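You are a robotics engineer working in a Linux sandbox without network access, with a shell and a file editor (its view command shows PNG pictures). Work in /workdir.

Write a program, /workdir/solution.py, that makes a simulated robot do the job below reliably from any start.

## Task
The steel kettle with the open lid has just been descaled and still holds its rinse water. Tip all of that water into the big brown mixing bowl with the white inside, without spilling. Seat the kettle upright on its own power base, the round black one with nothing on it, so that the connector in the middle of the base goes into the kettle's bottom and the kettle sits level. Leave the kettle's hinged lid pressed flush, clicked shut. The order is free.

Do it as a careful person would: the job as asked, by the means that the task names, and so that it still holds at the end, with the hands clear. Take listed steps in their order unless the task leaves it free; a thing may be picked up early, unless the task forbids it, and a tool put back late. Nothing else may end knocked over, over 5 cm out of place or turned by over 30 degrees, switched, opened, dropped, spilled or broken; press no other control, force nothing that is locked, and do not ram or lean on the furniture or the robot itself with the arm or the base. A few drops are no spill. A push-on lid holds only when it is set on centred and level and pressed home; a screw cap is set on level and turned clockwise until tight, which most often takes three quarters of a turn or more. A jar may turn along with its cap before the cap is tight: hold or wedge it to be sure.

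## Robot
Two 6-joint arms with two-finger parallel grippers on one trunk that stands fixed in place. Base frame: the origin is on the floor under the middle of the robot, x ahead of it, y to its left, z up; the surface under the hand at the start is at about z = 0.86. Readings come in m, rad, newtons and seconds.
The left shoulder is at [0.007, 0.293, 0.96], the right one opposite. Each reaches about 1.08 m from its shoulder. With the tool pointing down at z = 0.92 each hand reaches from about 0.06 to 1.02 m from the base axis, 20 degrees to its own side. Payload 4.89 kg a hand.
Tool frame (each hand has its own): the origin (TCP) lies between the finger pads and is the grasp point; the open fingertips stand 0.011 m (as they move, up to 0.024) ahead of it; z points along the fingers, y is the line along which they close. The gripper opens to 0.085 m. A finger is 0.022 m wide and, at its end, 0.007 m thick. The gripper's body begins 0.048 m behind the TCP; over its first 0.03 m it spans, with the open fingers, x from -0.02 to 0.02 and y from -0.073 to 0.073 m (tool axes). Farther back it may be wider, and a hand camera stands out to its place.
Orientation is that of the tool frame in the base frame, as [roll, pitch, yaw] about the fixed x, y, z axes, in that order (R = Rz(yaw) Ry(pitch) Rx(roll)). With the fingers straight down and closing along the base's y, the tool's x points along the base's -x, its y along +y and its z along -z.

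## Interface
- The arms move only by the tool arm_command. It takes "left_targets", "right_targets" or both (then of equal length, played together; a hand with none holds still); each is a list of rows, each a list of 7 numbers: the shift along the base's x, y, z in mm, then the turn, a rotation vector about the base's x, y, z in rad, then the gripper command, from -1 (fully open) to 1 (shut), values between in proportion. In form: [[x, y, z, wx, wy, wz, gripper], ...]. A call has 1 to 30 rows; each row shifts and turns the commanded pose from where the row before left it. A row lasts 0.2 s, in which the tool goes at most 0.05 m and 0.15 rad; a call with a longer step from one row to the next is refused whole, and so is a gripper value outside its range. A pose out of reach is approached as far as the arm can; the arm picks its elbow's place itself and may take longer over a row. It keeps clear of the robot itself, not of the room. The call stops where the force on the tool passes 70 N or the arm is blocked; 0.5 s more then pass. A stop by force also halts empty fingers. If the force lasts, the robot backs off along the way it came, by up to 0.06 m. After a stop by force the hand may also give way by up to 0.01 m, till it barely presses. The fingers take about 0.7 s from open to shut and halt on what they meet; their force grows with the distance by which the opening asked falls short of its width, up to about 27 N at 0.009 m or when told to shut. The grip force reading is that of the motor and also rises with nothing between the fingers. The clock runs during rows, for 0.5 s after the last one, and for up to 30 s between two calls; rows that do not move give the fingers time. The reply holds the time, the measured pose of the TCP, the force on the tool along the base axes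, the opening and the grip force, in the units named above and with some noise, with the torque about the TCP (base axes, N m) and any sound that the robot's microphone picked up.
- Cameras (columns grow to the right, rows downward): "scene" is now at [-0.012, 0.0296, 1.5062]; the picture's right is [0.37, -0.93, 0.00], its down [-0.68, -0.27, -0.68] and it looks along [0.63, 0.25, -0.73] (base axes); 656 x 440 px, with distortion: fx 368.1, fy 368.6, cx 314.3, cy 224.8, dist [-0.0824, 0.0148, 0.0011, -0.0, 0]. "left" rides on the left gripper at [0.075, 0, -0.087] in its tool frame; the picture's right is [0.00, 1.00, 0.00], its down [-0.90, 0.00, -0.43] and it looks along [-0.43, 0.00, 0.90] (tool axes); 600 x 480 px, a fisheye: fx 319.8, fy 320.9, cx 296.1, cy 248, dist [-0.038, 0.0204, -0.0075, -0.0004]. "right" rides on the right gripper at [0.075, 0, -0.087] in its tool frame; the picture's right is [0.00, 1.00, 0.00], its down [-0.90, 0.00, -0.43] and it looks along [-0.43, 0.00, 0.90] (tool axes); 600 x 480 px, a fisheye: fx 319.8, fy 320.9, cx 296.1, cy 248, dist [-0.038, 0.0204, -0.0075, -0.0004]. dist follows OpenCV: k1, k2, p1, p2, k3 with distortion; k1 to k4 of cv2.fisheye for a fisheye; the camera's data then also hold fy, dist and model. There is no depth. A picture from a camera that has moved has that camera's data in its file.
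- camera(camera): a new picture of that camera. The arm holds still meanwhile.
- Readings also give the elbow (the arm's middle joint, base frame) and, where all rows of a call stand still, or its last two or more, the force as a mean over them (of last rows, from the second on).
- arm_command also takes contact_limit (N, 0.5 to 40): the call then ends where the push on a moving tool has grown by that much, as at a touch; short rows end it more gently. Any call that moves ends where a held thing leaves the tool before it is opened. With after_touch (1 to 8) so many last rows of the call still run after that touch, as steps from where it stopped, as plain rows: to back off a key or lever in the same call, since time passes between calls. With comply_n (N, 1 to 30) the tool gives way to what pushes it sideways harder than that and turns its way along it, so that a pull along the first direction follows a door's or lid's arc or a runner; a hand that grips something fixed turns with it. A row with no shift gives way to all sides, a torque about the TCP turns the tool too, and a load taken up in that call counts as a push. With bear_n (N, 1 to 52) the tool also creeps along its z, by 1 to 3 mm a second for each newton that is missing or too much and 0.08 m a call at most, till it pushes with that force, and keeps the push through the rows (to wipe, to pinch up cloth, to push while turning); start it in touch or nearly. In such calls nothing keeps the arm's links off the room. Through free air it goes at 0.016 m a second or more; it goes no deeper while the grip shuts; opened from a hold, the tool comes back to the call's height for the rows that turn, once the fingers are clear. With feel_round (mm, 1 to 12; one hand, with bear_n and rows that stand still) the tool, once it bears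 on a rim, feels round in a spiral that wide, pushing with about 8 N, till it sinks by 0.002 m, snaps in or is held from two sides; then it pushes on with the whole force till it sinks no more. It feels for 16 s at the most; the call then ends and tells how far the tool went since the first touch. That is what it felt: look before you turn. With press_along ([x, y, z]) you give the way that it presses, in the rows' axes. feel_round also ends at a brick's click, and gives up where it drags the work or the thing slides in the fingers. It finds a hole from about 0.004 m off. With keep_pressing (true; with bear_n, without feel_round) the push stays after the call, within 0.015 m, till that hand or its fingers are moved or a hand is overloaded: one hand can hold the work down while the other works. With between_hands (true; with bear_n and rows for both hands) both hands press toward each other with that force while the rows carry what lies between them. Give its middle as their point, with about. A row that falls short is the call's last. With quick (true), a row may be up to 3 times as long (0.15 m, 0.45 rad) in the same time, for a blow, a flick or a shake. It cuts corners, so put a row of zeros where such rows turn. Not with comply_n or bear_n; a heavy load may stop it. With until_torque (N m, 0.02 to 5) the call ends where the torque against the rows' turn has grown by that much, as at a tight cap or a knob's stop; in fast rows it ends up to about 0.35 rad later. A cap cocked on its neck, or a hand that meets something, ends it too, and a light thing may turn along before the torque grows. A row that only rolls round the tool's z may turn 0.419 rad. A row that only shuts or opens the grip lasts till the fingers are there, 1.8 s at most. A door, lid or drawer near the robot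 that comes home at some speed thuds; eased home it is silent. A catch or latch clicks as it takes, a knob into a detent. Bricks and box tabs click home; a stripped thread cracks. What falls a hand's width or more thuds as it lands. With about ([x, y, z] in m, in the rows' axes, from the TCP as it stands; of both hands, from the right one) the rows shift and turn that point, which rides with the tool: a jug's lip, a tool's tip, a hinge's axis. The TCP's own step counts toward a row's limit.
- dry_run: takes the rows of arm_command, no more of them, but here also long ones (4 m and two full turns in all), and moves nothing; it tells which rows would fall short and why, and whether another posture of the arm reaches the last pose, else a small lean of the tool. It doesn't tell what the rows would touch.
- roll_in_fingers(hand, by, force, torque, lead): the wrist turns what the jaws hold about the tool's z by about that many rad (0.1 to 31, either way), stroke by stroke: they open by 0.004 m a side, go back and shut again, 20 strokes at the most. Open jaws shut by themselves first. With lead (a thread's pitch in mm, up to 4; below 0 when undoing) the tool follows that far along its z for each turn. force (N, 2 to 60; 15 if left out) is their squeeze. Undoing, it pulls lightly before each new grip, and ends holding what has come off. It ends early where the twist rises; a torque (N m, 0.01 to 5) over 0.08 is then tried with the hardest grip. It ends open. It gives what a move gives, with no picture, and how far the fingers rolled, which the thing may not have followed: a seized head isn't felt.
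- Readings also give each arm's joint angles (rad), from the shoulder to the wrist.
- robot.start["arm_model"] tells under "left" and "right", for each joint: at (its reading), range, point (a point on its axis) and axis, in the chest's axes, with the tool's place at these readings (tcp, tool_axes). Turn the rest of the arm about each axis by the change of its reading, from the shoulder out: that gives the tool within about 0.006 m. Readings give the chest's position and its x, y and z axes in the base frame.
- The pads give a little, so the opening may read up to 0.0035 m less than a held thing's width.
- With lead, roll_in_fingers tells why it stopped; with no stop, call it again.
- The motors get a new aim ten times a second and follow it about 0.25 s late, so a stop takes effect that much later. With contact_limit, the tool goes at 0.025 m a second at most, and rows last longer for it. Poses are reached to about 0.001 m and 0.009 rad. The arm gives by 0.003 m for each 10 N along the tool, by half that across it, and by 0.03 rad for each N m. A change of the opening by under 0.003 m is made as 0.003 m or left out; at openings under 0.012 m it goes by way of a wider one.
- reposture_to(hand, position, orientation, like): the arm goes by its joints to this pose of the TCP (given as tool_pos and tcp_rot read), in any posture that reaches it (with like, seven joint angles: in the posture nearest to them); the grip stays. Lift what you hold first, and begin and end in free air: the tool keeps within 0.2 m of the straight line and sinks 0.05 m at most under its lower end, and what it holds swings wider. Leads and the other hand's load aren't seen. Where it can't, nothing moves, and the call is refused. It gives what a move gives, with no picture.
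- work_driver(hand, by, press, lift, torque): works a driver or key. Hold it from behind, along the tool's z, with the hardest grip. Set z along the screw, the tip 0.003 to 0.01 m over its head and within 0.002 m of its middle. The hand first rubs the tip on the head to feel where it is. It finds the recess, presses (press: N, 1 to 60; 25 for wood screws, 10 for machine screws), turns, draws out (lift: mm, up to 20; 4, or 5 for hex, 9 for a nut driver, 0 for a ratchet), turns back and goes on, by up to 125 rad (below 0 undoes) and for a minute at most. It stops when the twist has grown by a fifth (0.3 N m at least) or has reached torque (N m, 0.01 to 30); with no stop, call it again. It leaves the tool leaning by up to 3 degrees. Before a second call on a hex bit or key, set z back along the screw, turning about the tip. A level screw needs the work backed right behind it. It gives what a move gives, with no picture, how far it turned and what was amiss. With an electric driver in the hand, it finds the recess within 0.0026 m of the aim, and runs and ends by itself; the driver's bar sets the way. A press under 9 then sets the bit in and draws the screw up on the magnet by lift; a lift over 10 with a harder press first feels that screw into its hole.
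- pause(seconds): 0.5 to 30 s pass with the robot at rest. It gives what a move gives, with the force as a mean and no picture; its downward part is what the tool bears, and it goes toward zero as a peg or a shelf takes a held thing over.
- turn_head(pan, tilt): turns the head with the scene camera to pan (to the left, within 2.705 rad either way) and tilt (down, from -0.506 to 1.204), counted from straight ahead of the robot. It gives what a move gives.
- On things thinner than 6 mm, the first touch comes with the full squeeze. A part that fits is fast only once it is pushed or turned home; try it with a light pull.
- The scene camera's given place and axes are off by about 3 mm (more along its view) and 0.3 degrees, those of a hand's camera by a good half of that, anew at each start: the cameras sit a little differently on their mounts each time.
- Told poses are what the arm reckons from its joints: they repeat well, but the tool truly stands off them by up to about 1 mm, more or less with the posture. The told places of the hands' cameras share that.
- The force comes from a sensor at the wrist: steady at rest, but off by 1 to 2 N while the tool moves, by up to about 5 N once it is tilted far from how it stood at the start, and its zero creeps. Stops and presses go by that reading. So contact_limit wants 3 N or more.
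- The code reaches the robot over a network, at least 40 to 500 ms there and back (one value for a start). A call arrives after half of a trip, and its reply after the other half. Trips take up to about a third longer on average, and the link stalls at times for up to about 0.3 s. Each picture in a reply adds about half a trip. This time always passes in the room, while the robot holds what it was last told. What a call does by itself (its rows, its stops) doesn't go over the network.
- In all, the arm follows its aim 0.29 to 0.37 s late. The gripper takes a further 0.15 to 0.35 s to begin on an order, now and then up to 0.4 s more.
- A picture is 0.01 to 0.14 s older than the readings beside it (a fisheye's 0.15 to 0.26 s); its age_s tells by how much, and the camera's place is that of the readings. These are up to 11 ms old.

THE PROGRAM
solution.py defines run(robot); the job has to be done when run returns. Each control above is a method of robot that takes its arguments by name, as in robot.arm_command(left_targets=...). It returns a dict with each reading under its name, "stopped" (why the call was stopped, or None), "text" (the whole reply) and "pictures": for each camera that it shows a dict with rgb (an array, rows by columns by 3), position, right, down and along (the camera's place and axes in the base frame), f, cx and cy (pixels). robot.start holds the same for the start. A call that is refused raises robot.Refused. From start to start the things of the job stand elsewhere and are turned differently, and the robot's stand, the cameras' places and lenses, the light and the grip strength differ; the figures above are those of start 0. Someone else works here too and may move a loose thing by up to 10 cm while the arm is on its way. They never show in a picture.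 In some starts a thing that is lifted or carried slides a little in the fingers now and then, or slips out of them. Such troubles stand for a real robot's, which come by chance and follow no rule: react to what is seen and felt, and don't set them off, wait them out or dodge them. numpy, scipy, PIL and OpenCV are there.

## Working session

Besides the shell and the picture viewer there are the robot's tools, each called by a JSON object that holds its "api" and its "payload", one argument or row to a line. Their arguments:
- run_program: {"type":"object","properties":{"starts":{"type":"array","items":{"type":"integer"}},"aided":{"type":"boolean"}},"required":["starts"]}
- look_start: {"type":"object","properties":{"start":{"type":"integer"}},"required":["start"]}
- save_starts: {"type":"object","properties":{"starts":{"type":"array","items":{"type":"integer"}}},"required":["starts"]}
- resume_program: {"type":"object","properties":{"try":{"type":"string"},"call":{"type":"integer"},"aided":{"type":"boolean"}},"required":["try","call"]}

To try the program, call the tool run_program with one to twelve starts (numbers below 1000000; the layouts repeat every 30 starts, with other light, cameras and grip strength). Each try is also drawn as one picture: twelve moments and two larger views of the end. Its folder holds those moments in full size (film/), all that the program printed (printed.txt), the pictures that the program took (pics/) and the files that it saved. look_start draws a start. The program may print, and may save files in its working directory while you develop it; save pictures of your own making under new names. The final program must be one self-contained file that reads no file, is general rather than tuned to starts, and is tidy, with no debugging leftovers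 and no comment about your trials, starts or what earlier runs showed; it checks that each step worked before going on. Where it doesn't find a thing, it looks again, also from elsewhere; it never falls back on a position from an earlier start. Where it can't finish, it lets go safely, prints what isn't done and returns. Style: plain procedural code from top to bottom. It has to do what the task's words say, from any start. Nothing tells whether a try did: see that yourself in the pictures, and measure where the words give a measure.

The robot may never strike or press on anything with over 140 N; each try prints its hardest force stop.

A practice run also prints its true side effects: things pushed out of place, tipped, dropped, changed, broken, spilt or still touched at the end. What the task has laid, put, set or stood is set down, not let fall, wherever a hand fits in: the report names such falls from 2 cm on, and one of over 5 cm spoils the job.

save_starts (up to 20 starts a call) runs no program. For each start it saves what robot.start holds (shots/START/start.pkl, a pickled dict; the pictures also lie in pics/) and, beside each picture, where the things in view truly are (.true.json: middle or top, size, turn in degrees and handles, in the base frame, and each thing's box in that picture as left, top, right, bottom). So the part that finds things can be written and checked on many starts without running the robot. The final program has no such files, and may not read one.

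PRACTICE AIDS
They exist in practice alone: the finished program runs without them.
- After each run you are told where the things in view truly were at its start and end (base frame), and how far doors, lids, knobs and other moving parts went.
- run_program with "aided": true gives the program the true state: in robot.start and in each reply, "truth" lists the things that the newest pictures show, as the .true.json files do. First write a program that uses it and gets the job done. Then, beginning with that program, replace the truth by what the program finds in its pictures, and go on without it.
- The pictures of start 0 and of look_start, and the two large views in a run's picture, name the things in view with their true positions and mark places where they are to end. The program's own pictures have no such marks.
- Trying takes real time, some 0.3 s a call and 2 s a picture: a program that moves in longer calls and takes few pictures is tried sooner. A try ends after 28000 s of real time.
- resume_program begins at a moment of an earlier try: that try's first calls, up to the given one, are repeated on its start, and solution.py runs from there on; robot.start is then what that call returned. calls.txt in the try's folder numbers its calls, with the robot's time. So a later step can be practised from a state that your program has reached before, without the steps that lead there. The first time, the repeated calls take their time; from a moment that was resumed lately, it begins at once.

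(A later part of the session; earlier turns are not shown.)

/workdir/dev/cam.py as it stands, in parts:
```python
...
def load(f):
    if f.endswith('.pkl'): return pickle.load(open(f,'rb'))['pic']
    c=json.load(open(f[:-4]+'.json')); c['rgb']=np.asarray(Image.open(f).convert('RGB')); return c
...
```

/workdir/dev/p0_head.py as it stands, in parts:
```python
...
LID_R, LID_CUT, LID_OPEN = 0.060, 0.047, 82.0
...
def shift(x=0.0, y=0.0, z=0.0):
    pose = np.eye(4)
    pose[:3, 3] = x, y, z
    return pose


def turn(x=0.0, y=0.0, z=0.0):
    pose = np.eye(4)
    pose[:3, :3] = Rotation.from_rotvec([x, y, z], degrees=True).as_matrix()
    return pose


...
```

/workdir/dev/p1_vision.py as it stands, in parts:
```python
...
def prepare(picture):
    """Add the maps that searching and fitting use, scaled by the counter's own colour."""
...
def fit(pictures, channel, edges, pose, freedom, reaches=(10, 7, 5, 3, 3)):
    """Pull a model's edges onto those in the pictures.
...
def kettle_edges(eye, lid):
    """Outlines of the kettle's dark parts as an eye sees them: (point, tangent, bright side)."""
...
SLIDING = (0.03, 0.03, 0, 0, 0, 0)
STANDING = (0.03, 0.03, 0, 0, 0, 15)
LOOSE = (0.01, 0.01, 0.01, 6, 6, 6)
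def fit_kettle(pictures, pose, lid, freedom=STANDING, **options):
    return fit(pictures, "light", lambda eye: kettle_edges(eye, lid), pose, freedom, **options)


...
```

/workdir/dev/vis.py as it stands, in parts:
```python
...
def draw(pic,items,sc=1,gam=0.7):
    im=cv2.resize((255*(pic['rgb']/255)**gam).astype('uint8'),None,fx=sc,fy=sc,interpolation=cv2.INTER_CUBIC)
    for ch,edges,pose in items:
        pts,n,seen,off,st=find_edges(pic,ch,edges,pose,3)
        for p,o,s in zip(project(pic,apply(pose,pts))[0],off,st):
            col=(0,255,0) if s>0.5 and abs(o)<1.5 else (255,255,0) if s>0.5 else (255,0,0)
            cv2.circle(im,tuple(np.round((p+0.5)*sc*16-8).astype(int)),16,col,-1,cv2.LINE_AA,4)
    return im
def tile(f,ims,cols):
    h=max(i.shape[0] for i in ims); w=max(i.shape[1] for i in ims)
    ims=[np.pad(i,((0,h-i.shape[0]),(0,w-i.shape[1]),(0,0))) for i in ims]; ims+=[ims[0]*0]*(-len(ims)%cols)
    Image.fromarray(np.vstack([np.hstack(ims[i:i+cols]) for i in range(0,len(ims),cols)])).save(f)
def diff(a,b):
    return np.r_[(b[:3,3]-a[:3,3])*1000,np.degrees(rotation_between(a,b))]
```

```bash
cd /workdir && cat dev/kin.py dev/plan.py dev/plan2.py; cat runs/007_start0/printed.txt | cut -c1-260; cat runs/008_start0/printed.txt | cut -c1-260
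```

```text
import numpy as np, pickle
from lib import *
M=pickle.load(open('/workdir/shots/0/start.pkl','rb'))['arm_model']
CH=np.array([0,0,0.96])
def fk(h,q,full=False):
    m=M[h]; R=np.eye(3); t=np.zeros(3); pts=[]; axs=[]
    for i in range(7):
        a=np.array(m['axis'][i],float); p=np.array(m['point'][i],float)
        pts.append(R@p+t+CH); axs.append(R@a)
        if not a.any(): continue
        Q=rv(unit(a)*(q[i]-m['at'][i]))
        t=t+R@(p-Q@p); R=R@Q
    P=R@np.array(m['tcp'])+t+CH; T=R@np.array(m['tool_axes']).T
    return (P,T,np.array(pts),np.array(axs)) if full else (P,T)
def ik(h,p,R,q0,it=60):
    q=np.array(q0,float); idx=[0,1,3,4,5,6]
    for _ in range(it):
        P,T,pts,axs=fk(h,q,True)
        e=np.r_[p-P,logr(R@T.T)*0.3]
        if np.linalg.norm(e)<1e-5: break
        J=np.array([np.r_[np.cross(axs[i],P-pts[i]),axs[i]*0.3] for i in idx]).T
        dq=J.T@np.linalg.solve(J@J.T+1e-4*np.eye(6),e)
        q[idx]+=dq*min(1,0.3/np.abs(dq).max())
    rg=np.array(M[h]['range'])
    lim=bool(((q<rg[:,0]-1e-6)|(q>rg[:,1]+1e-6)).any())
    return q,np.linalg.norm(e),lim
def track(h,q,poses,verbose=True):
    out=[]
    for name,p,R in poses:
        p0,R0=fk(h,q); w=logr(R@R0.T); worst=0; L=False; smin=9
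        n=max(2,int(max(np.linalg.norm(p-p0)/0.03,np.linalg.norm(w)/0.1)))
        for s in np.linspace(0,1,n+1)[1:]:
            q,e,lim=ik(h,p0+s*(p-p0),rv(w*s)@R0,q); worst=max(worst,e); L|=lim; smin=min(smin,abs(np.sin(q[5])))
        P,T,pts,axs=fk(h,q,True)
        if verbose: print(f'{name:10s} q',q.round(2),f'err {worst:.4f} lim {L} sin5 {smin:.2f}','elbow',pts[3].round(2),'w1',pts[4].round(2),'w2',pts[5].round(2),'w3',pts[6].round(2))
        out.append((q,worst,L,smin))
    return q,out
if __name__=='__main__':
    np.set_printoptions(suppress=True,linewidth=200)
    q0=M['right']['at']
    for pitch in (0,30,60):
        a=np.radians(pitch)
        z=np.array([0,np.cos(a),-np.sin(a)]); x=np.array([0,np.sin(a),np.cos(a)])
        for sg in (1,-1):
            print('A pitch',pitch,'cam',sg)
            R=frame(z,sg*x); H=np.array([0.49,-0.176,1.0]); lip=np.array([0.49,0.03,1.08])
            P=[('pre',H-0.12*z+[0,0,0.1],R),('grasp',H,R)]
            L=np.array([0.5,0.42,1.03])
            for t in (0,60,90,115):
                Q=rv([-np.radians(t),0,0]); P.append((f'tilt{t}',L+Q@(H-lip)+[0,0,0.1*(t==0)],Q@R))
            track('right',q0,P)
from kin import *
np.set_printoptions(suppress=True,linewidth=200,precision=3)
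def Rz(a): return rv([0,0,a])
def Ry(a): return rv([0,a,0])
def grasp(pitch,lean=7.5,zg=0.14):
    a=np.radians(pitch)
    return np.array([-0.126+(zg-0.14)*0.13,0,zg]),Ry(np.radians(lean))@frame([0,-np.cos(a),-np.sin(a)],[0,1,0])
LIP=np.array([0.077,0,0.22])
def seg(a,b,n=6): return a+np.linspace(0,1,n)[:,None]*(b-a)
def body(h,q):
    P,T,pts,axs=fk(h,q,True); wc=P-0.242*T[:,2]
    fore=seg(pts[3],pts[4],8); wr=np.vstack([seg(pts[4],pts[5],3),seg(pts[5],wc,3),seg(wc,P-0.09*T[:,2],4),[P+T@[0.075,0,-0.087]]])
    up=seg(pts[1],pts[3]+(pts[1]-pts[0])*[1,1,0],8)
    return up,fore,wr
def clear(h,q,dx=0,dy=0):
    up,fore,wr=body(h,q); A=np.vstack([fore,wr])
    cab=np.min(np.hypot(np.maximum(0.62+dx-A[:,0],0),np.maximum(1.44-A[:,2],0)))-0.06
    tab=np.min(A[:,2])-0.86-0.06
    d=np.minimum(np.linalg.norm(wr[:,None]-up[None],axis=2).min(),np.linalg.norm(wr-(np.array(M[h]['point'][0])+CH),axis=1).min())-0.11
    trunk=np.min(np.hypot(np.maximum(wr[:,0]-0.15,0),np.maximum(wr[:,2]-0.83,0)))-0.06
    jug=np.min(np.hypot(np.maximum(np.hypot(A[:,0]-0.78-dx,A[:,1]-0.17-dy)-0.1,0),np.maximum(A[:,2]-1.11,0)))-0.06
    pot=np.min(np.hypot(np.maximum(np.hypot(A[:,0]-0.75-dx,A[:,1]+0.06-dy)-0.11,0),np.maximum(A[:,2]-1.07,0)))-0.05
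    return np.array([cab,tab,d,trunk,jug,pot])
if __name__=='__main__':
    h='left'; q0=M[h]['at']
    for pitch in (45,58):
        gp,gR=grasp(pitch)
        print('pitch',pitch)
        for kx,ky in ((0.44,-0.1),(0.49,-0.05),(0.54,-0.1),(0.49,0.0)):
            K=Rz(np.pi/2); p=np.array([kx,ky,0.86])+K@gp; R=K@gR
            q,o=track(h,q0,[('pre',p-0.1*R[:,2],R),('grasp',p,R)],False); print(' grasp',kx,ky,[ (a[0].round(2),round(a[1],3),a[2],clear(h,a[0],kx-0.49,ky+0.05)) for a in o][0])
        qg=q
        for bx,by in ((0.45,0.39),(0.52,0.27),(0.61,0.54),(0.47,0.48),(0.61,0.3),(0.45,0.58),(0.7,0.6)):
            print(' bowl',bx,by)
            for psi in (0,20,40,60,75,90,110,130):
                K=Rz(np.radians(psi)); L=np.array([bx,by,1.02])-0.03*K[:,0]; P=[]
                for t in (0,40,60,80,100,115):
                    Q=K@Ry(np.radians(t)); l=L+[0,0,max(0,(70-t)/70*0.18)]
                    P.append((str(t),l+Q@(gp-LIP),Q@gR))
                q,o=track(h,qg,P,False)
                Q=np.array([a[0] for a in o]); C=np.array([clear(h,a[0]) for a in o]).min(0)
                print(f'   psi {psi:4d} err {max(a[1] for a in o):.3f} lim {int(any(a[2] for a in o))} sin {min(a[3] for a in o):.2f} elbow {Q[:,3].max():.2f} w1 {Q[:,4].min():.1f}..{Q[:,4].max():.1f} w3 {Q[:,6].min():.1f}..{Q[:,6].max():.1f}',C.round(2))
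from plan import *
h='left'; q0=M[h]['at']
gp,gR=grasp(55)
for kx,ky in ((0.44,-0.1),(0.54,-0.1),(0.49,0.0)):
    K=Rz(np.pi/2); p=np.array([kx,ky,0.86])+K@gp; R=K@gR
    qg,o=track(h,q0,[('pre',p-0.1*R[:,2],R),('grasp',p,R)],False)
    print(kx,ky)
    for psi in (-90,-60,-40,-20,0,20,45,70,90):
        K=Rz(np.radians(psi)); B=np.array([kx+0.27,ky-0.225,0.877])
        q,o=track(h,qg,[('a',np.array([kx,ky,0.92])+K@gp,K@gR),('b',B+[0,0,0.04]+K@gp,K@gR),('c',B+K@gp,K@gR),('d',B+K@gp-0.08*(K@gR)[:,2],K@gR)],False)
        Q=np.array([a[0] for a in o]); C=np.array([clear(h,a[0],kx-0.49,ky+0.05) for a in o]).min(0)
        print(f'   psi {psi:4d} err {max(a[1] for a in o):.3f} lim {int(any(a[2] for a in o))} sin {min(a[3] for a in o):.2f} elbow {Q[:,3].min():.2f} w1 {Q[:,4].min():.1f}..{Q[:,4].max():.1f} w3 {Q[:,6].min():.1f}..{Q[:,6].max():.1f}',C.round(2))
       t=7.3 l p [0.3446, -0.1754, 1.186] F [-2.0, 1.7, 1.7] T [-0.17, -0.04, -0.13] o 0.042 0.1 
     extra: ['left hand out of reach, approached as far as the arm can: row 13 (row 13: the arm would meet the other arm; short by 0.034 m and 0.0 rad)']
       t=8.7 l p [0.3445, -0.1755, 1.186] F [-2.2, 1.4, 1.5] T [-0.15, -0.07, -0.1] o 0.042 0.0 
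     extra: ['left hand out of reach, approached as far as the arm can: row 1 (row 1: the arm would meet the other arm; short by 0.035 m and 0.0 rad)']
in     t=19.1 l p [0.4904, -0.1758, 1.0018] F [-3.0, 0.5, 3.2] T [-0.04, -0.01, -0.04] o 0.042 0.1 
rest   t=20.4 l p [0.4905, -0.1757, 1.0016] F [-2.5, 0.8, 1.9] T [-0.1, -0.05, -0.05] o 0.042 0.0 
grip   t=23.3 l p [0.4905, -0.1756, 1.0015] F [-2.7, 2.7, 1.7] T [-0.65, -0.13, -0.14] o 0.0243 26.9 
   inhand shut grip at [-125.5   -0.6  141.5] rot [ 0.2 -0.7 -0.2] K [ 0.49 -0.05  0.86] tilt 0 lid 81.8 F [-2.7, 2.7, 1.7] T [-0.65, -0.13, -0.14] o 0.0243 26.9
   inhand lift grip at [-125.1   -1.1  143.4] rot [2.3 6.5 1.8] K [ 0.48  -0.067  0.875] tilt 6 lid 81.7 F [-2.0, 2.0, -10.3] T [-1.32, -0.2, -0.17] o 0.0289 26.1
[ 0.01270792 -0.00200831 -0.00103038] [ 0.00019214 -0.00046126  0.0301637 ]
[ 0.01129425 -0.00218195 -0.00243446] [ 0.00029214 -0.00046126  0.0301637 ]
[ 0.01129425 -0.00218195 -0.00243446] [ 0.00029214 -0.00046126  0.0301637 ]
[ 0.01129425 -0.00218195 -0.00243446] [ 0.00029214 -0.00046126  0.0301637 ]
   inhand stage grip at [-124.7   -0.5  143.3] rot [2.1 7.8 1.9] K [0.472 0.17  0.871] tilt 8 lid 81.6 F [-1.9, 1.4, -9.1] T [-1.1, 0.21, -0.06] o 0.03 26.4
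   inhand 60 grip at [-124.1   -1.2  146.6] rot [ 2.1 -1.9 -2.2] K [0.339 0.249 1.017] tilt 58 lid 80.9 F [-4.2, 2.8, -6.6] T [0.45, 0.08, 0.45] o 0.0236 27.2
   inhand 70 grip at [-124.2   -1.5  146.7] rot [ 2.  -2.1 -2.3] K [0.334 0.245 1.033] tilt 68 lid 80.8 F [-5.1, 3.5, -6.4] T [0.74, -0.04, 0.58] o 0.0236 26.2
   inhand 80 grip at [-124.7   -1.1  146.6] rot [ 2.  -2.4 -2.3] K [0.334 0.247 1.05 ] tilt 78 lid -0.0 F [-5.5, 3.8, -6.0] T [1.07, -0.06, 0.62] o 0.0236 27.4
   inhand 90 grip at [-124.6   -0.8  146.5] rot [ 1.7 -2.6 -1.8] K [0.341 0.256 1.067] tilt 87 lid -0.0 F [-6.0, 3.8, -5.3] T [1.33, -0.07, 0.68] o 0.0236 26.9
   inhand 100 grip at [-124.5   -1.1  146.8] rot [ 2.  -2.9 -2.1] K [0.348 0.27  1.104] tilt 97 lid 0.1 F [-6.1, 4.1, -3.3] T [1.45, 0.03, 0.64] o 0.0236 27.1
   inhand 110 grip at [-124.5   -1.1  146.1] rot [ 1.8 -2.7 -2. ] K [0.363 0.288 1.138] tilt 107 lid 0.3 F [-6.3, 4.6, -3.2] T [1.62, 0.08, 0.61] o 0.0236 26.4
   inhand 120 grip at [-124.3   -0.9  146.6] rot [ 1.9 -3.  -2.2] K [0.377 0.31  1.167] tilt 117 lid 0.5 F [-7.3, 4.8, -3.1] T [1.76, 0.23, 0.64] o 0.0239 27.2
   inhand back grip at [-124.2   -0.3  147.2] rot [ 1.7 -0.9 -2. ] K [ 0.49  -0.052  0.884] tilt 1 lid -0.0 F [-1.6, 1.6, -7.5] T [-1.08, -0.02, -0.15] o 0.0239 27.2
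down   t=79.8 l p [0.4903, -0.1761, 1.0065] F [-3.5, 1.9, -4.5] T [-0.76, -0.18, 0.01] o 0.0239 26.2 STOP stopped in row 7 (left hand): the force on the tool changed by as much as was asked; the commanded pose now lies on the row's line, as far along as the to
     extra: ["stopped in row 7 (left hand): the force on the tool changed by as much as was asked; the commanded pose now lies on the row's line, as far along as the tool got"]
   inhand down grip at [-124.2   -1.3  147. ] rot [ 1.2 -0.9 -2.7] K [ 0.492 -0.049  0.862] tilt 2 lid -0.0 F [-3.5, 1.9, -4.5] T [-0.76, -0.18, 0.01] o 0.0239 26.2
grip   t=82.7 l p [0.4904, -0.1756, 1.0063] F [-2.4, 1.7, 1.3] T [-0.16, -0.1, -0.13] o 0.0424 0.0 
   inhand open grip at [-124.7   -2.3  146.4] rot [-0.1 -0.1 -1.5] K [ 0.491 -0.051  0.86 ] tilt 0 lid -0.0 F [-2.4, 1.7, 1.3] T [-0.16, -0.1, -0.13] o 0.0424 0.0
   inhand away grip at [-127.4   79.1  139.5] rot [ 0.3  0.1 -1.7] K [ 0.491 -0.051  0.86 ] tilt 0 lid -0.0 F [-1.9, 1.5, 1.0] T [-0.13, -0.08, -0.13] o 0.0424 0.0
     TRUE  [0.491, -0.083, 0.97] yaw -92.0 tilt 0 foot 0.86 hdl [0.488, -0.177, 1.0] lid -0.0 pivot [0.49, -0.114, 1.079]
{'electric kettle': {'name': 'electric kettle', 'centre': [0.491, -0.083, 0.97], 'size': [0.225, 0.16, 0.22], 'yaw': -92.0, 'tilt': 0, 'foot_top_z': [0.86, 1.08], 'handles': [[0.488, -0.177, 1.0]]}, 'mixing bowl': {'name': 'mixing bowl', 'centre': [0.483, 0.46
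in     t=17.3 r p [0.4902, -0.1323, 1.1609] F [-0.3, 1.9, 0.5] T [-0.32, -0.02, -0.09] o 0.05 0.0 
grip   t=20.2 r p [0.4902, -0.1325, 1.1609] F [0.8, 1.5, 0.4] T [-0.28, -0.07, -0.37] o 0.0236 26.4 
     TRUE  [0.49, -0.082, 0.97] yaw -90.0 tilt 0 foot 0.86 hdl [0.49, -0.176, 1.0] lid 80.3 pivot [0.49, -0.113, 1.079]
72     t=21.7 r p [0.4902, -0.1168, 1.1624] F [0.0, 1.4, -4.3] T [-0.46, -0.02, -0.08] o 0.0236 27.1 
     TRUE  [0.49, -0.082, 0.97] yaw -90.0 tilt 0 foot 0.86 hdl [0.49, -0.176, 1.0] lid 69.4 pivot [0.49, -0.113, 1.079]
60     t=23.4 r p [0.4904, -0.101, 1.1614] F [-0.4, -0.8, -4.3] T [-0.35, -0.02, -0.02] o 0.0236 26.9 
     TRUE  [0.49, -0.081, 0.97] yaw -90.0 tilt 0 foot 0.86 hdl [0.49, -0.175, 1.001] lid 59.2 pivot [0.49, -0.112, 1.079]
30     t=25.8 r p [0.4899, -0.0629, 1.1446] F [0.3, -2.6, 1.1] T [-0.25, 0.07, 0.0] o 0.0236 27.1 
     TRUE  [0.49, -0.081, 0.971] yaw -90.0 tilt 0 foot 0.86 hdl [0.49, -0.174, 1.001] lid 29.5 pivot [0.49, -0.111, 1.079]
12     t=27.9 r p [0.4896, -0.0462, 1.1265] F [2.4, -3.6, 2.7] T [-0.46, -0.17, 0.0] o 0.0236 26.4 
     TRUE  [0.49, -0.079, 0.97] yaw -90.0 tilt 0 foot 0.86 hdl [0.49, -0.173, 1.0] lid 11.7 pivot [0.49, -0.11, 1.079]
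6      t=29.4 r p [0.4897, -0.0417, 1.117] F [-1.2, -2.9, 4.0] T [-0.48, -0.3, -0.11] o 0.0236 25.7 
     TRUE  [0.49, -0.079, 0.97] yaw -90.0 tilt 0 foot 0.86 hdl [0.49, -0.173, 1.0] lid 3.2 pivot [0.49, -0.11, 1.079]
3      t=30.7 r p [0.4897, -0.04, 1.1133] F [-2.1, -3.4, 5.8] T [-0.45, -0.27, -0.11] o 0.0236 27.2 
     extra: ['heard: click']
     TRUE  [0.49, -0.079, 0.97] yaw -90.0 tilt 0 foot 0.86 hdl [0.49, -0.173, 1.0] lid -0.0 pivot [0.49, -0.11, 1.079]
0      t=32.0 r p [0.4898, -0.0396, 1.1134] F [-1.2, -5.2, 14.7] T [-0.09, -0.01, -0.02] o 0.0236 27.0 
     TRUE  [0.49, -0.079, 0.97] yaw -90.0 tilt 0 foot 0.86 hdl [0.49, -0.173, 1.0] lid -0.0 pivot [0.49, -0.11, 1.079]
grip   t=35.8 r p [0.4897, -0.0395, 1.1135] F [0.1, 0.4, 1.0] T [-0.13, 0.01, -0.02] o 0.0503 0.0 
     TRUE  [0.49, -0.079, 0.97] yaw -90.0 tilt 0 foot 0.86 hdl [0.49, -0.173, 1.0] lid -0.0 pivot [0.49, -0.11, 1.079]
grip   t=40.3 r p [0.4898, -0.0387, 1.1464] F [0.0, 0.4, 0.2] T [-0.11, 0.01, -0.06] o 0.0 19.6 
     TRUE  [0.49, -0.079, 0.97] yaw -90.0 tilt 0 foot 0.86 hdl [0.49, -0.173, 1.0] lid -0.0 pivot [0.49, -0.11, 1.079]
press  t=43.2 r p [0.4898, -0.0378, 1.1329] F [-0.5, -0.2, 2.6] T [-0.17, -0.01, -0.02] o 0.0 20.3 STOP stopped in row 7 (right hand): the force on the tool changed
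rest   t=44.5 r p [0.4897, -0.0377, 1.133] F [-0.1, 0.2, 1.5] T [-0.17, -0.01, -0.02] o 0.0 19.9 
     TRUE  [0.49, -0.079, 0.97] yaw -90.0 tilt 0 foot 0.86 hdl [0.49, -0.173, 1.0] lid -0.0 pivot [0.49, -0.11, 1.079]
     TRUE  [0.49, -0.079, 0.97] yaw -90.0 tilt 0 foot 0.86 hdl [0.49, -0.173, 1.0] lid -0.0 pivot [0.49, -0.11, 1.079]
```

View /workdir/start0/pics/000_scene.png

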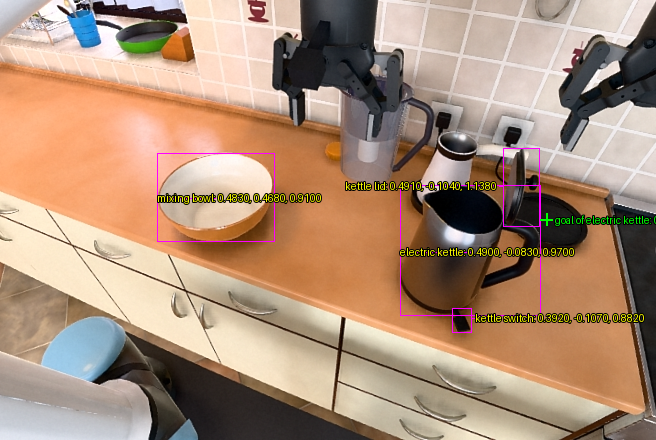

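View /workdir/runs/007_start0/film.png

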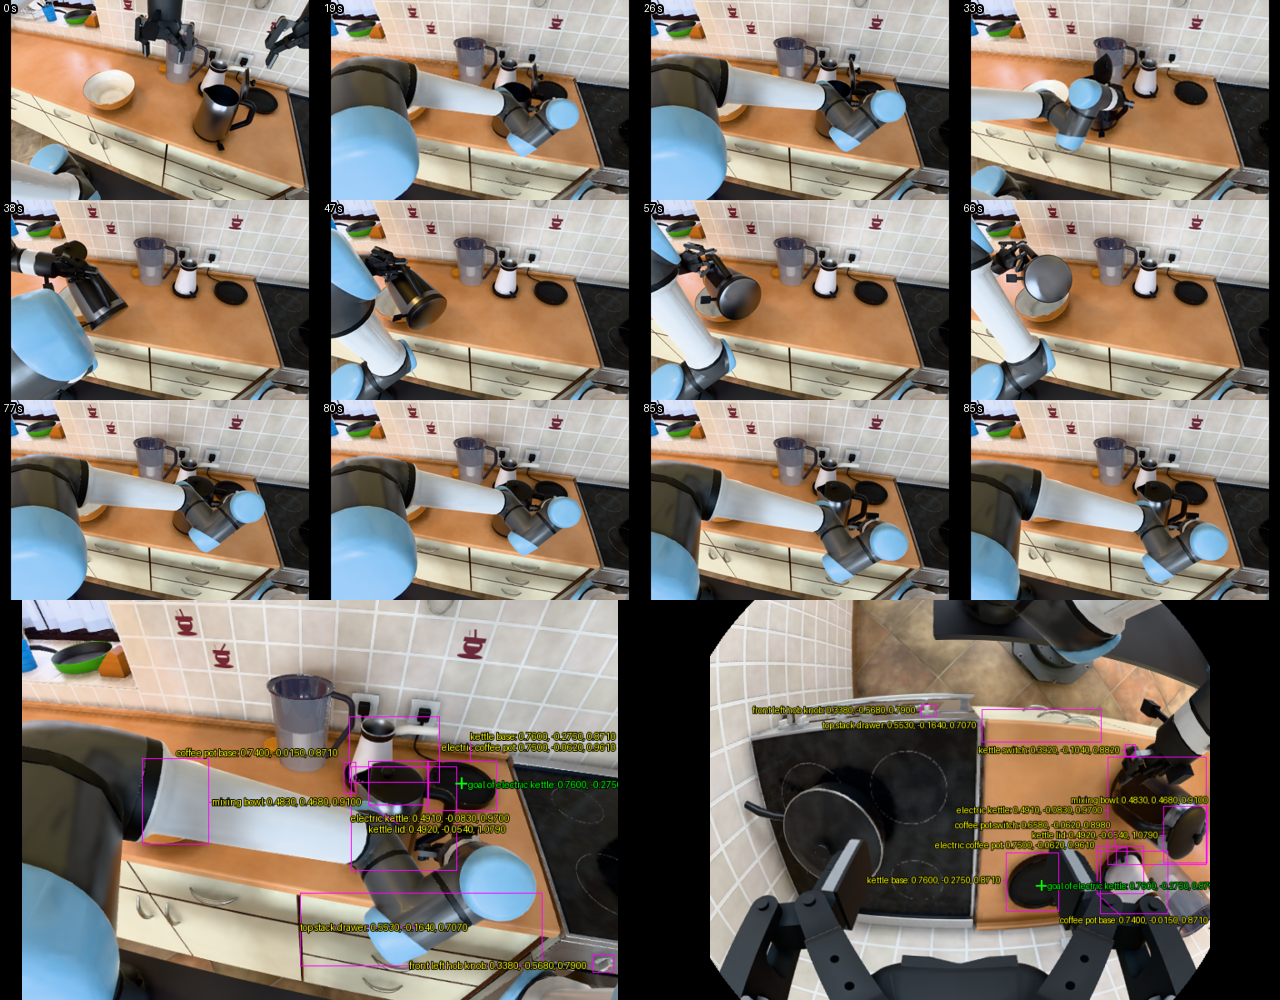

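```bash
cd /workdir && cat runs/009_start0/printed.txt | cut -c1-230; ls runs/00[5789]_start0/*.pkl; tail -1 runs/007_start0/printed.txt | cut -c1-1500; python3 -c "
import json
for s in range(20):
    T={}
    for c in ('scene','left','right'):
        for t in json.load(open(f'/workdir/shots/{s}/pics/000_{c}.true.json'))['things']: T[t['name']]=t
    k=T['electric kettle']; b=T['mixing bowl']['centre']; ky=k['handles'][0][1]+0.126
    print(s,k['centre'][0],round(ky,3),b[:2],round(b[0]-k['centre'][0],3),round(b[1]-ky,3))
"
```

```text
     TRUE  [0.491, -0.083, 0.97] yaw -92.0 tilt 0 foot 0.86 hdl [0.488, -0.177, 1.0] lid -0.0 pivot [0.49, -0.114, 1.079]
pre    t=96.6 r p [0.4079, -0.1761, 1.0327] F [-0.9, -0.5, 1.7] T [0.06, 0.05, 0.13] o 0.0424 0.1 
rest   t=101.7 r p [0.4882, -0.176, 1.0031] F [-1.6, -1.2, 2.0] T [0.08, 0.0, 0.12] o 0.042 0.1 
grip   t=104.4 r p [0.4883, -0.1764, 1.0028] F [-1.5, 0.0, 1.5] T [-0.52, -0.05, 0.05] o 0.0239 26.8 
   inhand shut grip at [-125.6   -0.3  142.9] rot [-0.1 -1.   0.4] K [ 0.491 -0.051  0.86 ] tilt 0 lid -0.0 F [-1.5, 0.0, 1.5] T [-0.52, -0.05, 0.05] o 0.0239 26.8
   inhand lift grip at [-125.4   -0.1  143.1] rot [-0.2 -1.2  0.6] K [ 0.491 -0.046  0.905] tilt 2 lid -0.0 F [-0.3, -0.4, -7.5] T [-0.9, 0.11, 0.08] o 0.0239 26.4
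   inhand over grip at [-125.3    0.2  143.4] rot [-0.7 -0.7  0.6] K [ 0.76  -0.273  0.898] tilt 1 lid -0.0 F [-0.7, -0.1, -7.8] T [-0.95, -0.15, 0.06] o 0.0243 27.0
offset [0, 0]
   inhand above grip at [-125.5    0.9  143.5] rot [-0.2 -0.6  0.9] K [ 0.757 -0.276  0.89 ] tilt 0 lid -0.0 F [-0.6, -0.9, -7.2] T [-0.86, -0.09, 0.15] o 0.0243 26.9
       t=118.3 r p [0.7812, -0.3992, 1.0194] F [-1.5, -1.5, -3.3] T [-0.69, 0.01, 0.17] o 0.0243 26.4 STOP stopped in row 11 (right hand): the force on the tool change
touch  t=119.5 r p [0.7817, -0.3987, 1.0196] F [-1.3, -0.6, -5.5] T [-0.75, -0.05, 0.14] o 0.0243 26.6 
   inhand touch grip at [-125.7    0.1  143.7] rot [-0.6 -0.9  0.4] K [ 0.76  -0.275  0.876] tilt 0 lid -0.0 F [-1.3, -0.6, -5.5] T [-0.75, -0.05, 0.14] o 0.0243 26.6
       t=121.3 r p [0.781, -0.3993, 1.0193] F [0.2, -0.3, -4.2] T [-0.79, -0.11, 0.01] o 0.0243 26.5 STOP stopped in row 3 (right hand): the force on the tool changed
touch2 t=122.5 r p [0.781, -0.3992, 1.0194] F [-0.7, 0.7, -5.9] T [-0.82, -0.06, -0.01] o 0.0243 26.9 
   inhand touch grip at [-125.4   -0.1  143.6] rot [-0.7 -1.  -0. ] K [ 0.76  -0.275  0.876] tilt 0 lid -0.0 F [-0.7, 0.7, -5.9] T [-0.82, -0.06, -0.01] o 0.0243 26.9
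      base [0.76, -0.275, 0.871] foot [0.876, 1.097]
offset [0.003, 0]
   inhand above grip at [-125.3    0.1  143.5] rot [-0.8 -0.8  0.3] K [ 0.764 -0.275  0.889] tilt 0 lid -0.0 F [-0.8, 0.1, -6.6] T [-0.96, -0.04, 0.03] o 0.0243 26.7
       t=129.7 r p [0.7846, -0.3994, 1.0194] F [0.0, -0.4, -4.2] T [-0.84, -0.06, 0.01] o 0.0243 26.9 STOP stopped in row 10 (right hand): the force on the tool change
touch  t=130.8 r p [0.7844, -0.3995, 1.0194] F [-1.2, 0.3, -6.0] T [-0.88, -0.16, -0.02] o 0.0243 26.6 
   inhand touch grip at [-125.6    0.3  143.4] rot [-0.8 -0.9  0.2] K [ 0.762 -0.275  0.877] tilt 0 lid -0.0 F [-1.2, 0.3, -6.0] T [-0.88, -0.16, -0.02] o 0.0243 26.6
       t=132.6 r p [0.7844, -0.3994, 1.0193] F [0.0, 0.2, -4.0] T [-0.88, -0.06, -0.04] o 0.0239 26.8 STOP stopped in row 3 (right hand): the force on the tool changed
touch2 t=133.8 r p [0.7845, -0.3994, 1.0193] F [-0.8, 0.8, -5.7] T [-0.82, 0.01, 0.01] o 0.0239 26.9 
   inhand touch grip at [-125.7    0.2  143.7] rot [-0.7 -1.   0.1] K [ 0.763 -0.275  0.876] tilt 0 lid -0.0 F [-0.8, 0.8, -5.7] T [-0.82, 0.01, 0.01] o 0.0239 26.9
      base [0.76, -0.275, 0.871] foot [0.876, 1.097]
offset [0.006, 0]
   inhand above grip at [-125.     0.5  144. ] rot [-0.7 -1.   0.4] K [ 0.768 -0.275  0.888] tilt 1 lid -0.0 F [-0.7, 0.6, -7.0] T [-1.01, -0.05, -0.01] o 0.0239 26.8
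       t=141.0 r p [0.7872, -0.3988, 1.0193] F [-0.3, -0.3, -4.6] T [-0.78, -0.06, 0.03] o 0.0239 26.7 STOP stopped in row 10 (right hand): the force on the tool change
touch  t=142.2 r p [0.7872, -0.3987, 1.0193] F [-1.1, 0.5, -5.1] T [-0.82, -0.05, 0.01] o 0.0239 27.0 
   inhand touch grip at [-125.3    0.6  143.7] rot [-0.3 -1.   0.2] K [ 0.766 -0.274  0.876] tilt 0 lid -0.0 F [-1.1, 0.5, -5.1] T [-0.82, -0.05, 0.01] o 0.0239 27.0
       t=143.9 r p [0.7871, -0.3984, 1.0192] F [0.3, -0.2, -4.8] T [-0.96, -0.1, -0.02] o 0.0239 26.8 STOP stopped in row 3 (right hand): the force on the tool changed
touch2 t=145.1 r p [0.7873, -0.3979, 1.0197] F [-0.6, 0.7, -5.9] T [-0.84, -0.14, -0.02] o 0.0239 26.7 
   inhand touch grip at [-125.2    0.5  144. ] rot [-0.4 -1.4  0.3] K [ 0.765 -0.274  0.876] tilt 0 lid -0.0 F [-0.6, 0.7, -5.9] T [-0.84, -0.14, -0.02] o 0.0239 26.7
      base [0.76, -0.275, 0.871] foot [0.876, 1.097]
offset [0, 0.004]
   inhand above grip at [-125.7    0.7  144. ] rot [-0.4 -1.4  0.4] K [ 0.759 -0.27   0.889] tilt 0 lid -0.0 F [-0.8, -0.3, -6.8] T [-0.89, -0.03, 0.09] o 0.0239 26.8
       t=152.3 r p [0.7815, -0.394, 1.0193] F [0.2, 0.1, -5.5] T [-0.85, -0.09, 0.01] o 0.0239 27.4 STOP stopped in row 10 (right hand): the force on the tool change
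touch  t=153.5 r p [0.7814, -0.394, 1.0193] F [-0.3, 0.1, -6.4] T [-0.83, -0.05, 0.05] o 0.0239 26.9 
   inhand touch grip at [-125.3    0.5  143.6] rot [-0.5 -1.2  0.3] K [ 0.759 -0.27   0.876] tilt 0 lid -0.0 F [-0.3, 0.1, -6.4] T [-0.83, -0.05, 0.05] o 0.0239 26.9
       t=155.3 r p [0.7813, -0.394, 1.0193] F [0.0, 0.1, -3.8] T [-0.67, -0.07, 0.03] o 0.0239 27.2 STOP stopped in row 3 (right hand): the force on the tool changed
touch2 t=156.5 r p [0.7813, -0.394, 1.0193] F [-0.5, 0.0, -5.4] T [-0.71, 0.01, 0.1] o 0.0239 26.7 
   inhand touch grip at [-125.3    0.6  143.6] rot [-0.2 -1.4  0.6] K [ 0.759 -0.27   0.876] tilt 0 lid -0.0 F [-0.5, 0.0, -5.4] T [-0.71, 0.01, 0.1] o 0.0239 26.7
      base [0.76, -0.275, 0.871] foot [0.876, 1.097]
offset [0, -0.007]
   inhand above grip at [-125.3    0.4  143.5] rot [-0.2 -1.3  0.6] K [ 0.759 -0.282  0.89 ] tilt 0 lid -0.0 F [-1.7, -0.1, -7.0] T [-0.93, -0.16, 0.07] o 0.0239 26.4
       t=164.1 r p [0.7809, -0.4052, 1.0193] F [-0.2, 0.2, -5.7] T [-0.85, -0.09, 0.01] o 0.0239 27.2 STOP stopped in row 11 (right hand): the force on the tool change
touch  t=165.2 r p [0.7813, -0.4051, 1.0195] F [-0.8, 0.8, -5.7] T [-0.81, -0.03, 0.03] o 0.0239 26.6 
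   inhand touch grip at [-125.8    0.6  143.9] rot [-0.2 -1.3  0.6] K [ 0.759 -0.28   0.876] tilt 0 lid -0.0 F [-0.8, 0.8, -5.7] T [-0.81, -0.03, 0.03] o 0.0239 26.6
       t=167.0 r p [0.7807, -0.4055, 1.0194] F [-0.1, 0.0, -3.8] T [-0.75, -0.12, -0.01] o 0.0239 27.1 STOP stopped in row 3 (right hand): the force on the tool changed
touch2 t=168.2 r p [0.7813, -0.4047, 1.0196] F [-0.2, 0.5, -6.0] T [-0.91, -0.04, 0.0] o 0.0239 26.8 
   inhand touch grip at [-125.7    0.5  143.8] rot [-0.1 -1.2  0.3] K [ 0.759 -0.28   0.876] tilt 0 lid -0.0 F [-0.2, 0.5, -6.0] T [-0.91, -0.04, 0.0] o 0.0239 26.8
      base [0.76, -0.275, 0.871] foot [0.876, 1.097]
offset [-0.01, 0]
   inhand above grip at [-125.2    0.3  143.8] rot [-0.1 -1.3  0.5] K [ 0.75  -0.276  0.889] tilt 0 lid -0.0 F [-0.4, -0.3, -7.7] T [-0.89, -0.11, 0.09] o 0.0239 26.9
       t=175.6 r p [0.772, -0.3988, 1.0218] F [0.5, 0.1, -7.1] T [-0.8, -0.09, 0.01] o 0.0239 27.1 STOP stopped in row 10 (right hand): the force on the tool change
touch  t=176.7 r p [0.772, -0.3983, 1.0223] F [0.1, 0.4, -6.0] T [-0.83, -0.03, -0.05] o 0.0239 27.2 
   inhand touch grip at [-125.4    0.5  143.9] rot [-0.4 -1.4  0.7] K [ 0.751 -0.274  0.879] tilt 0 lid -0.0 F [0.1, 0.4, -6.0] T [-0.83, -0.03, -0.05] o 0.0239 27.2
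       t=178.6 r p [0.7724, -0.3989, 1.0213] F [0.8, 0.2, -5.2] T [-0.79, -0.02, -0.09] o 0.0239 27.0 STOP stopped in row 3 (right hand): the force on the tool changed
touch2 t=179.8 r p [0.7726, -0.3984, 1.0218] F [1.0, -0.7, -4.7] T [-0.76, -0.03, -0.03] o 0.0239 26.6 
   inhand touch grip at [-125.6    0.4  143.8] rot [-0.2 -1.5  0.1] K [ 0.751 -0.274  0.879] tilt 0 lid -0.0 F [1.0, -0.7, -4.7] T [-0.76, -0.03, -0.03] o 0.0239 26.6
      base [0.76, -0.275, 0.871] foot [0.878, 1.099]
runs/005_start0/snap01_right_pre.pkl
runs/005_start0/snap02_right_pre2.pkl
runs/005_start0/snap03_right_in.pkl
runs/005_start0/snap04_right_shut.pkl
runs/005_start0/snap05_right_up.pkl
runs/007_start0/snap01_left_pre.pkl
runs/007_start0/snap02_left_pre2.pkl
runs/007_start0/snap03_left_in.pkl
runs/007_start0/snap04_left_shut.pkl
runs/007_start0/snap05_left_up.pkl
runs/007_start0/snap06_left_poured.pkl
runs/008_start0/snap01_left_open.pkl
runs/008_start0/snap02_scene_open.pkl
runs/008_start0/snap03_right_lidpre.pkl
runs/008_start0/snap04_right_lidpre2.pkl
runs/008_start0/snap05_right_lidin.pkl
runs/008_start0/snap06_left_shut.pkl
runs/008_start0/snap07_right_shut.pkl
runs/008_start0/snap08_right_shut2.pkl
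runs/008_start0/snap09_scene_shut.pkl
runs/009_start0/snap01_right_pre.pkl
runs/009_start0/snap02_right_pre2.pkl
runs/009_start0/snap03_right_in.pkl
runs/009_start0/snap04_right_shut.pkl
runs/009_start0/snap05_right_up.pkl
runs/009_start0/snap06_right_near.pkl
runs/009_start0/snap07_right_over.pkl
runs/009_start0/snap08_left_over.pkl
runs/009_start0/snap09_scene_over.pkl
runs/009_start0/snap10_right_above.pkl
runs/009_start0/snap11_right_touch.pkl
runs/009_start0/snap12_left_touch.pkl
runs/009_start0/snap13_right_above.pkl
runs/009_start0/snap14_right_touch.pkl
runs/009_start0/snap15_left_touch.pkl
runs/009_start0/snap16_right_above.pkl
runs/009_start0/snap17_right_touch.pkl
runs/009_start0/snap18_left_touch.pkl
runs/009_start0/snap19_right_above.pkl
runs/009_start0/snap20_right_touch.pkl
runs/009_start0/snap21_left_touch.pkl
runs/009_start0/snap22_right_above.pkl
runs/009_start0/snap23_right_touch.pkl
runs/009_start0/snap24_left_touch.pkl
runs/009_start0/snap25_right_above.pkl
runs/009_start0/snap26_right_touch.pkl
runs/009_start0/snap27_left_touch.pkl
{'electric kettle': {'name': 'electric kettle', 'centre': [0.491, -0.083, 0.97], 'size': [0.225, 0.16, 0.22], 'yaw': -92.0, 'tilt': 0, 'foot_top_z': [0.86, 1.08], 'handles': [[0.488, -0.177, 1.0]]}, 'mixing bowl': {'name': 'mixing bowl', 'centre': [0.483, 0.468, 0.91], 'size': [0.26, 0.26, 0.101], 'yaw': -66.0, 'tilt': 0, 'foot_top_z': [0.86, 0.961]}, 'kettle base': {'name': 'kettle base', 'centre': [0.76, -0.275, 0.871], 'size': [0.183, 0.183, 0.023], 'yaw': -102.0, 'tilt': 0, 'foot_top_z': [0.86, 0.883]}, 'kettle lid': {'name': 'kettle lid', 'centre': [0.492, -0.054, 1.079], 'handles': [[0.492, -0.037, 1.102]], 'moves': 'turns', 'axis': [1.0, -0.03, 0.0], 'pivot': [0.49, -0.114, 1.079], 'now': -0.0, 'shut_open': [0.0, 82.0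]}, 'kettle switch': {'name': 'kettle switch', 'centre': [0.392, -0.104, 0.882], 'handles': [[0.387, -0.107, 0.886]], 'moves': 'turns', 'axis': [0.47, -0.88, 0.0], 'pivot': [0.426, -0.086, 0.882], 'now': 0.0, 'shut_open': [0.0, 14.0]}, 'top stack drawer': {'name': 'top stack drawer', 'centre': [0.553, -0.164, 0.707], 'handles': [[0.35, -0.164, 0.717]], 'moves': 'slides', 'axis': [-1.0, 0.0, 0.0], 'now': 0.0, 'shut_open': [0.0, 0.351]}, 'electric coffee pot': {'name': 'electric coffee pot', 'centre': [0.75, -0.062, 0.961], 'size': [0.216, 0.121, 0.17], 'yaw': -78.0, 'tilt': 0, 'foot_top_z': [0.876, 1.046], 'handles': [[0.764, -0.128, 1.029]]}, 'coffee pot base': {'name': 'coffee pot base', 'centre': [0.74, -0.015, 0.871], 'size': [0.148, 0.148, 0.023], 'yaw
0 0.49 -0.05 [0.483, 0.468] -0.007 0.518
1 0.49 -0.05 [0.499, 0.303] 0.009 0.353
2 0.49 -0.05 [0.49, 0.35] 0.0 0.4
3 0.49 -0.1 [0.518, 0.272] 0.028 0.372
4 0.49 0.0 [0.608, 0.536] 0.118 0.536
5 0.54 0.0 [0.543, 0.417] 0.003 0.417
6 0.54 -0.05 [0.611, 0.384] 0.071 0.434
7 0.49 0.0 [0.457, 0.435] -0.033 0.435
8 0.49 -0.1 [0.547, 0.283] 0.057 0.383
9 0.54 -0.1 [0.589, 0.302] 0.049 0.402
10 0.49 0.0 [0.596, 0.545] 0.106 0.545
11 0.49 -0.1 [0.493, 0.41] 0.003 0.51
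12 0.49 -0.05 [0.466, 0.48] -0.024 0.53
13 0.49 -0.1 [0.511, 0.367] 0.021 0.467
14 0.49 -0.05 [0.468, 0.395] -0.022 0.445
15 0.44 -0.1 [0.476, 0.345] 0.036 0.445
16 0.49 -0.05 [0.508, 0.35] 0.018 0.4
17 0.49 -0.05 [0.481, 0.36] -0.009 0.41
18 0.49 -0.05 [0.531, 0.328] 0.041 0.378
19 0.44 -0.05 [0.452, 0.394] 0.012 0.444
```

```bash
cd /workdir/dev && cat > t2.py <<'EOF'
from vis import *
import sys
def ktruth(things):
    T={t['name']:t for t in things}
    if 'electric kettle' not in T or 'kettle lid' not in T: return None,None,T
    k=T['electric kettle']; l=T['kettle lid']
    A=[[-0.0325,0,0.11],[-0.126,0,0.14],[-0.063,0,0.219]]; B=[k['centre'],k['handles'][0],l['pivot']]
    if 'kettle switch' in T: A.append([-0.037,0.064,0.022]); B.append(T['kettle switch']['pivot'])
    A=np.array(A);B=np.array(B)
    R=Rotation.align_vectors(B-B.mean(0),A-A.mean(0))[0].as_matrix()
    P=np.eye(4); P[:3,:3]=R; P[:3,3]=B.mean(0)-R@A.mean(0)
    return P,l['now'],T
if __name__=='__main__':
    ims=[]
    for f in sorted(glob.glob('/workdir/runs/00[789]_start0/snap*.pkl')):
        d=pickle.load(open(f,'rb')); pic=prepare(d['pic'])
        K,lid,T=ktruth(d['r']['truth'])
        if K is None: print(f[14:],'no truth',list(T)); continue
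        lid=LID_OPEN if lid>40 else 0.0
        g=K@shift(0.004,-0.004,0)@turn(z=2)
        a,qa=fit_kettle([pic],g,lid,STANDING); b,qb=fit_kettle([pic],g,lid,LOOSE)
        s=''
        if 'kettle base' in T:
            A=shift(0.76,-0.275,0.86); c,qc=fit([pic],'light',base_edges,A@shift(0.004,0.004),SLIDING); s=f'base {diff(A,c)[:2]} {qc:.2f}'
        print(f[14:].ljust(40),diff(K,a)[[0,1,5]],f'{qa:.2f}',diff(K,b),f'{qb:.2f}',s)
        if any(k in f for k in sys.argv[1:]): ims.append(draw(pic,[('light',lambda e:kettle_edges(e,lid),b),('light',base_edges,shift(0.76,-0.275,0.86))]))
    if ims: tile('/tmp/a.png',ims,3)
EOF
python3 t2.py 7_start0/snap02 7_start0/snap05 9_start0/snap01 9_start0/snap06 9_start0/snap07 9_start0/snap08 9_start0/snap09 8_start0/snap03 8_start0/snap08
```

```text
007_start0/snap01_left_pre.pkl           [-3.  -4.4  0.1] 0.71 [-1.8 -4.7 -0.6 -0.  -0.9  1.2] 0.75 base [-0.3 -5.5] 0.86
007_start0/snap02_left_pre2.pkl          [-3.  -4.4  0.2] 0.71 [-1.7 -4.7 -0.5 -0.  -1.   1.1] 0.73 base [-0.2 -5.4] 0.85
007_start0/snap03_left_in.pkl            [3.5 2.2 0.8] 0.19 [ 9.1  8.1  8.6  1.6 -1.6  0.8] 0.19 base [ 2.  -6.8] 0.67
007_start0/snap04_left_shut.pkl          [ 6.6  3.5 -0.1] 0.19 [ 3.2  2.5 -0.5  0.4 -0.4  1.1] 0.18 base [ 2.7 -6.2] 0.66
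007_start0/snap05_left_up.pkl            [2.6 1.8 1.2] 0.24 [ 2.5  1.7  3.7 -0.   0.2  1.1] 0.22 base [-0.1 -5. ] 0.61
007_start0/snap06_left_poured.pkl        [ 2.2 -4.2 -0.6] 0.20 [-2.5  3.8 -2.   0.1  2.2 -3.2] 0.27 base [4.7 3.8] 0.00
008_start0/snap01_left_open.pkl          [-3.3 -2.7 -0.3] 0.75 [-2.  -4.2 -1.4 -0.7 -0.7  0.3] 0.75 base [-0.9 -8.7] 0.53
008_start0/snap02_scene_open.pkl         [0.3 0.7 1. ] 0.86 [ 3.3  0.3 -2.4 -0.  -0.7  1.1] 0.89 base [3.8 0.1] 0.77
008_start0/snap03_right_lidpre.pkl       [0.5 2.2 2.2] 0.83 [-0.8 -3.5  1.9 -1.1  0.5 -0.5] 0.83 base [4. 4.] 0.00
008_start0/snap04_right_lidpre2.pkl      [1.1 1.1 0.4] 0.74 [ 1.9  7.3  2.8  1.4 -0.2 -0.1] 0.87 base [4. 4.] 0.00
008_start0/snap05_right_lidin.pkl        [2.  1.5 0.2] 0.74 [-1.   4.5 -0.1  0.4  0.6  0.7] 0.81 base [4. 4.] 0.00
008_start0/snap06_left_shut.pkl          [-3.6 -2.2 -0.6] 0.72 [-2.  -3.5 -1.7 -0.1 -0.7  0.3] 0.76 base [-2.6 -7. ] 0.52
008_start0/snap07_right_shut.pkl         [  0.5   3.3 -16.1] 0.53 [ 1.8  3.9  1.2  0.4 -0.4  2. ] 0.65 base [4. 4.] 0.00
008_start0/snap08_right_shut2.pkl        [1.1 0.7 0.3] 0.76 [ 3.5 -0.2  2.  -0.  -0.8 -0.3] 0.75 base [1.8 1. ] 0.96
008_start0/snap09_scene_shut.pkl         [1.6 0.5 0.5] 0.88 [ 2.9  0.1 -0.5 -0.1 -0.5  0.4] 0.87 base [ 4.  -0.2] 0.86
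009_start0/snap01_right_pre.pkl          [-2.9 -1.7  0.3] 0.65 [-4.5 -1.7  0.5  0.   1.3 -0.1] 0.79 base [-3.2  0.1] 0.46
009_start0/snap02_right_pre2.pkl         [-1.3 -1.5 -0.2] 0.72 [-2.1 -1.5 -0.9 -0.2  0.9 -0.2] 0.77 base [-2.2 -0.1] 0.54
009_start0/snap03_right_in.pkl           [-0.4 -1.3 -0.4] 0.68 [-3.4 -3.   1.8 -2.   2.2  0.2] 0.53 base [-1.6 -1.2] 0.65
009_start0/snap04_right_shut.pkl         [-1.4 -1.6  0.1] 0.68 [ 3.1 -0.7 -6.3 -1.   1.  -1.7] 0.62 base [-5.7  4.2] 0.51
009_start0/snap05_right_up.pkl           [ 5.   0.9 -1.9] 0.29 [ 2.8 -1.6 -5.7 -1.2  0.9 -1.9] 0.71 base [-1.2 -0.1] 0.47
009_start0/snap06_right_near.pkl         [10.7  6.  -4. ] 0.25 [-2.9 -2.8 -7.4 -5.3  3.8  0.7] 0.49 base [-5.3 -0.7] 0.28
009_start0/snap07_right_over.pkl         [ 4.6  3.2 -1.5] 0.26 [-1.3 -1.8 -1.  -1.8  1.1  0.3] 0.44 base [9.9 5.1] 0.24
009_start0/snap08_left_over.pkl          [ -5.1  -4.3 -18. ] 0.70 [-5.9  2.5  0.9  1.  -0.5 -8.5] 0.75 base [-4.  -5.5] 0.69
009_start0/snap09_scene_over.pkl         [ 2.1 -0.1 -0.2] 0.74 [ 7.7 -2.3 -2.5 -0.6 -1.  -0.8] 0.74 base [ 4.6 -1. ] 0.64
009_start0/snap10_right_above.pkl        [ 9.6  6.  -3.6] 0.30 [ 4.1  1.9  1.1 -1.   0.4 -1.6] 0.28 base [9.8 5.2] 0.26
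009_start0/snap11_right_touch.pkl        [ 5.3  3.1 -1.8] 0.29 [ 0.1  0.1  5.4 -0.8  0.3  0.4] 0.31 base [8.6 5.9] 0.21
009_start0/snap12_left_touch.pkl         [ -6.3  -2.3 -10.1] 0.78 [-4.2 -7.6 -4.6  2.   1.3 -5.3] 0.89 base [-3.9 -5.5] 0.61
009_start0/snap13_right_above.pkl        [ 6.   3.9 -1.9] 0.28 [ 4.6  3.5  5.1  0.4 -0.4 -1.1] 0.27 base [10.1  5.3] 0.25
009_start0/snap14_right_touch.pkl        [ 4.9  3.1 -1.5] 0.30 [-2.2 -2.1  6.7 -1.6  1.   0.8] 0.30 base [9.7 5.8] 0.27
009_start0/snap15_left_touch.pkl         [ -6.2  -2.6 -10.4] 0.73 [-4.4 -7.4 -5.1  2.4  1.3 -3.6] 0.85 base [-3.9 -5.4] 0.59
009_start0/snap16_right_above.pkl        [ 4.6  3.  -1.6] 0.28 [ 0.6 -0.5  3.7 -1.6  1.  -0.6] 0.29 base [11.   5.3] 0.26
009_start0/snap17_right_touch.pkl        [ 4.5  3.  -1.6] 0.33 [ 1.3  0.8  4.4 -0.7  0.2 -0.3] 0.29 base [7.5 6.3] 0.23
009_start0/snap18_left_touch.pkl         [ -6.5  -2.6 -10.6] 0.74 [-4.5 -8.4 -5.   1.9  1.2 -1. ] 0.83 base [-3.9 -5.4] 0.60
009_start0/snap19_right_above.pkl        [ 5.   2.9 -1.9] 0.31 [ 2.4  2.   7.   0.4 -0.6 -0.3] 0.31 base [9.7 5.5] 0.29
009_start0/snap20_right_touch.pkl        [ 4.7  2.7 -1.7] 0.33 [ 0.7 -0.5  4.4 -1.2  0.6 -0.4] 0.31 base [11.1  4.9] 0.25
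009_start0/snap21_left_touch.pkl         [ -6.   -2.4 -11.3] 0.68 [ -3.4 -10.2  -3.7   0.6   1.  -11.1] 0.78 base [-4.1 -5.5] 0.61
009_start0/snap22_right_above.pkl        [ 5.9  3.4 -2.2] 0.29 [11.2  8.   5.5  2.2 -2.  -2.8] 0.31 base [10.5  6.1] 0.28
009_start0/snap23_right_touch.pkl        [ 7.2  4.5 -2.4] 0.28 [ 3.7  2.1  4.9 -0.1 -0.1 -1. ] 0.30 base [10.1  6.6] 0.25
009_start0/snap24_left_touch.pkl         [ -6.6  -2.4 -11.3] 0.78 [-10.8   9.6   1.8   1.8   0.3  -2.8] 0.70 base [-4.1 -5.4] 0.63
009_start0/snap25_right_above.pkl        [ 4.3  3.  -1.3] 0.31 [ 2.6  1.4  1.9 -0.8  0.3 -0.7] 0.27 base [10.9  5.2] 0.22
009_start0/snap26_right_touch.pkl        [ 4.2  2.8 -1.2] 0.29 [ 2.   1.   2.8 -0.9  0.4 -0.4] 0.27 base [7.7 6.4] 0.24
009_start0/snap27_left_touch.pkl         [ -5.7  -3.6 -12. ] 0.71 [-6.6  2.9  0.6  1.4 -0.3 -6.7] 0.68 base [-4.1 -5.4] 0.63
```

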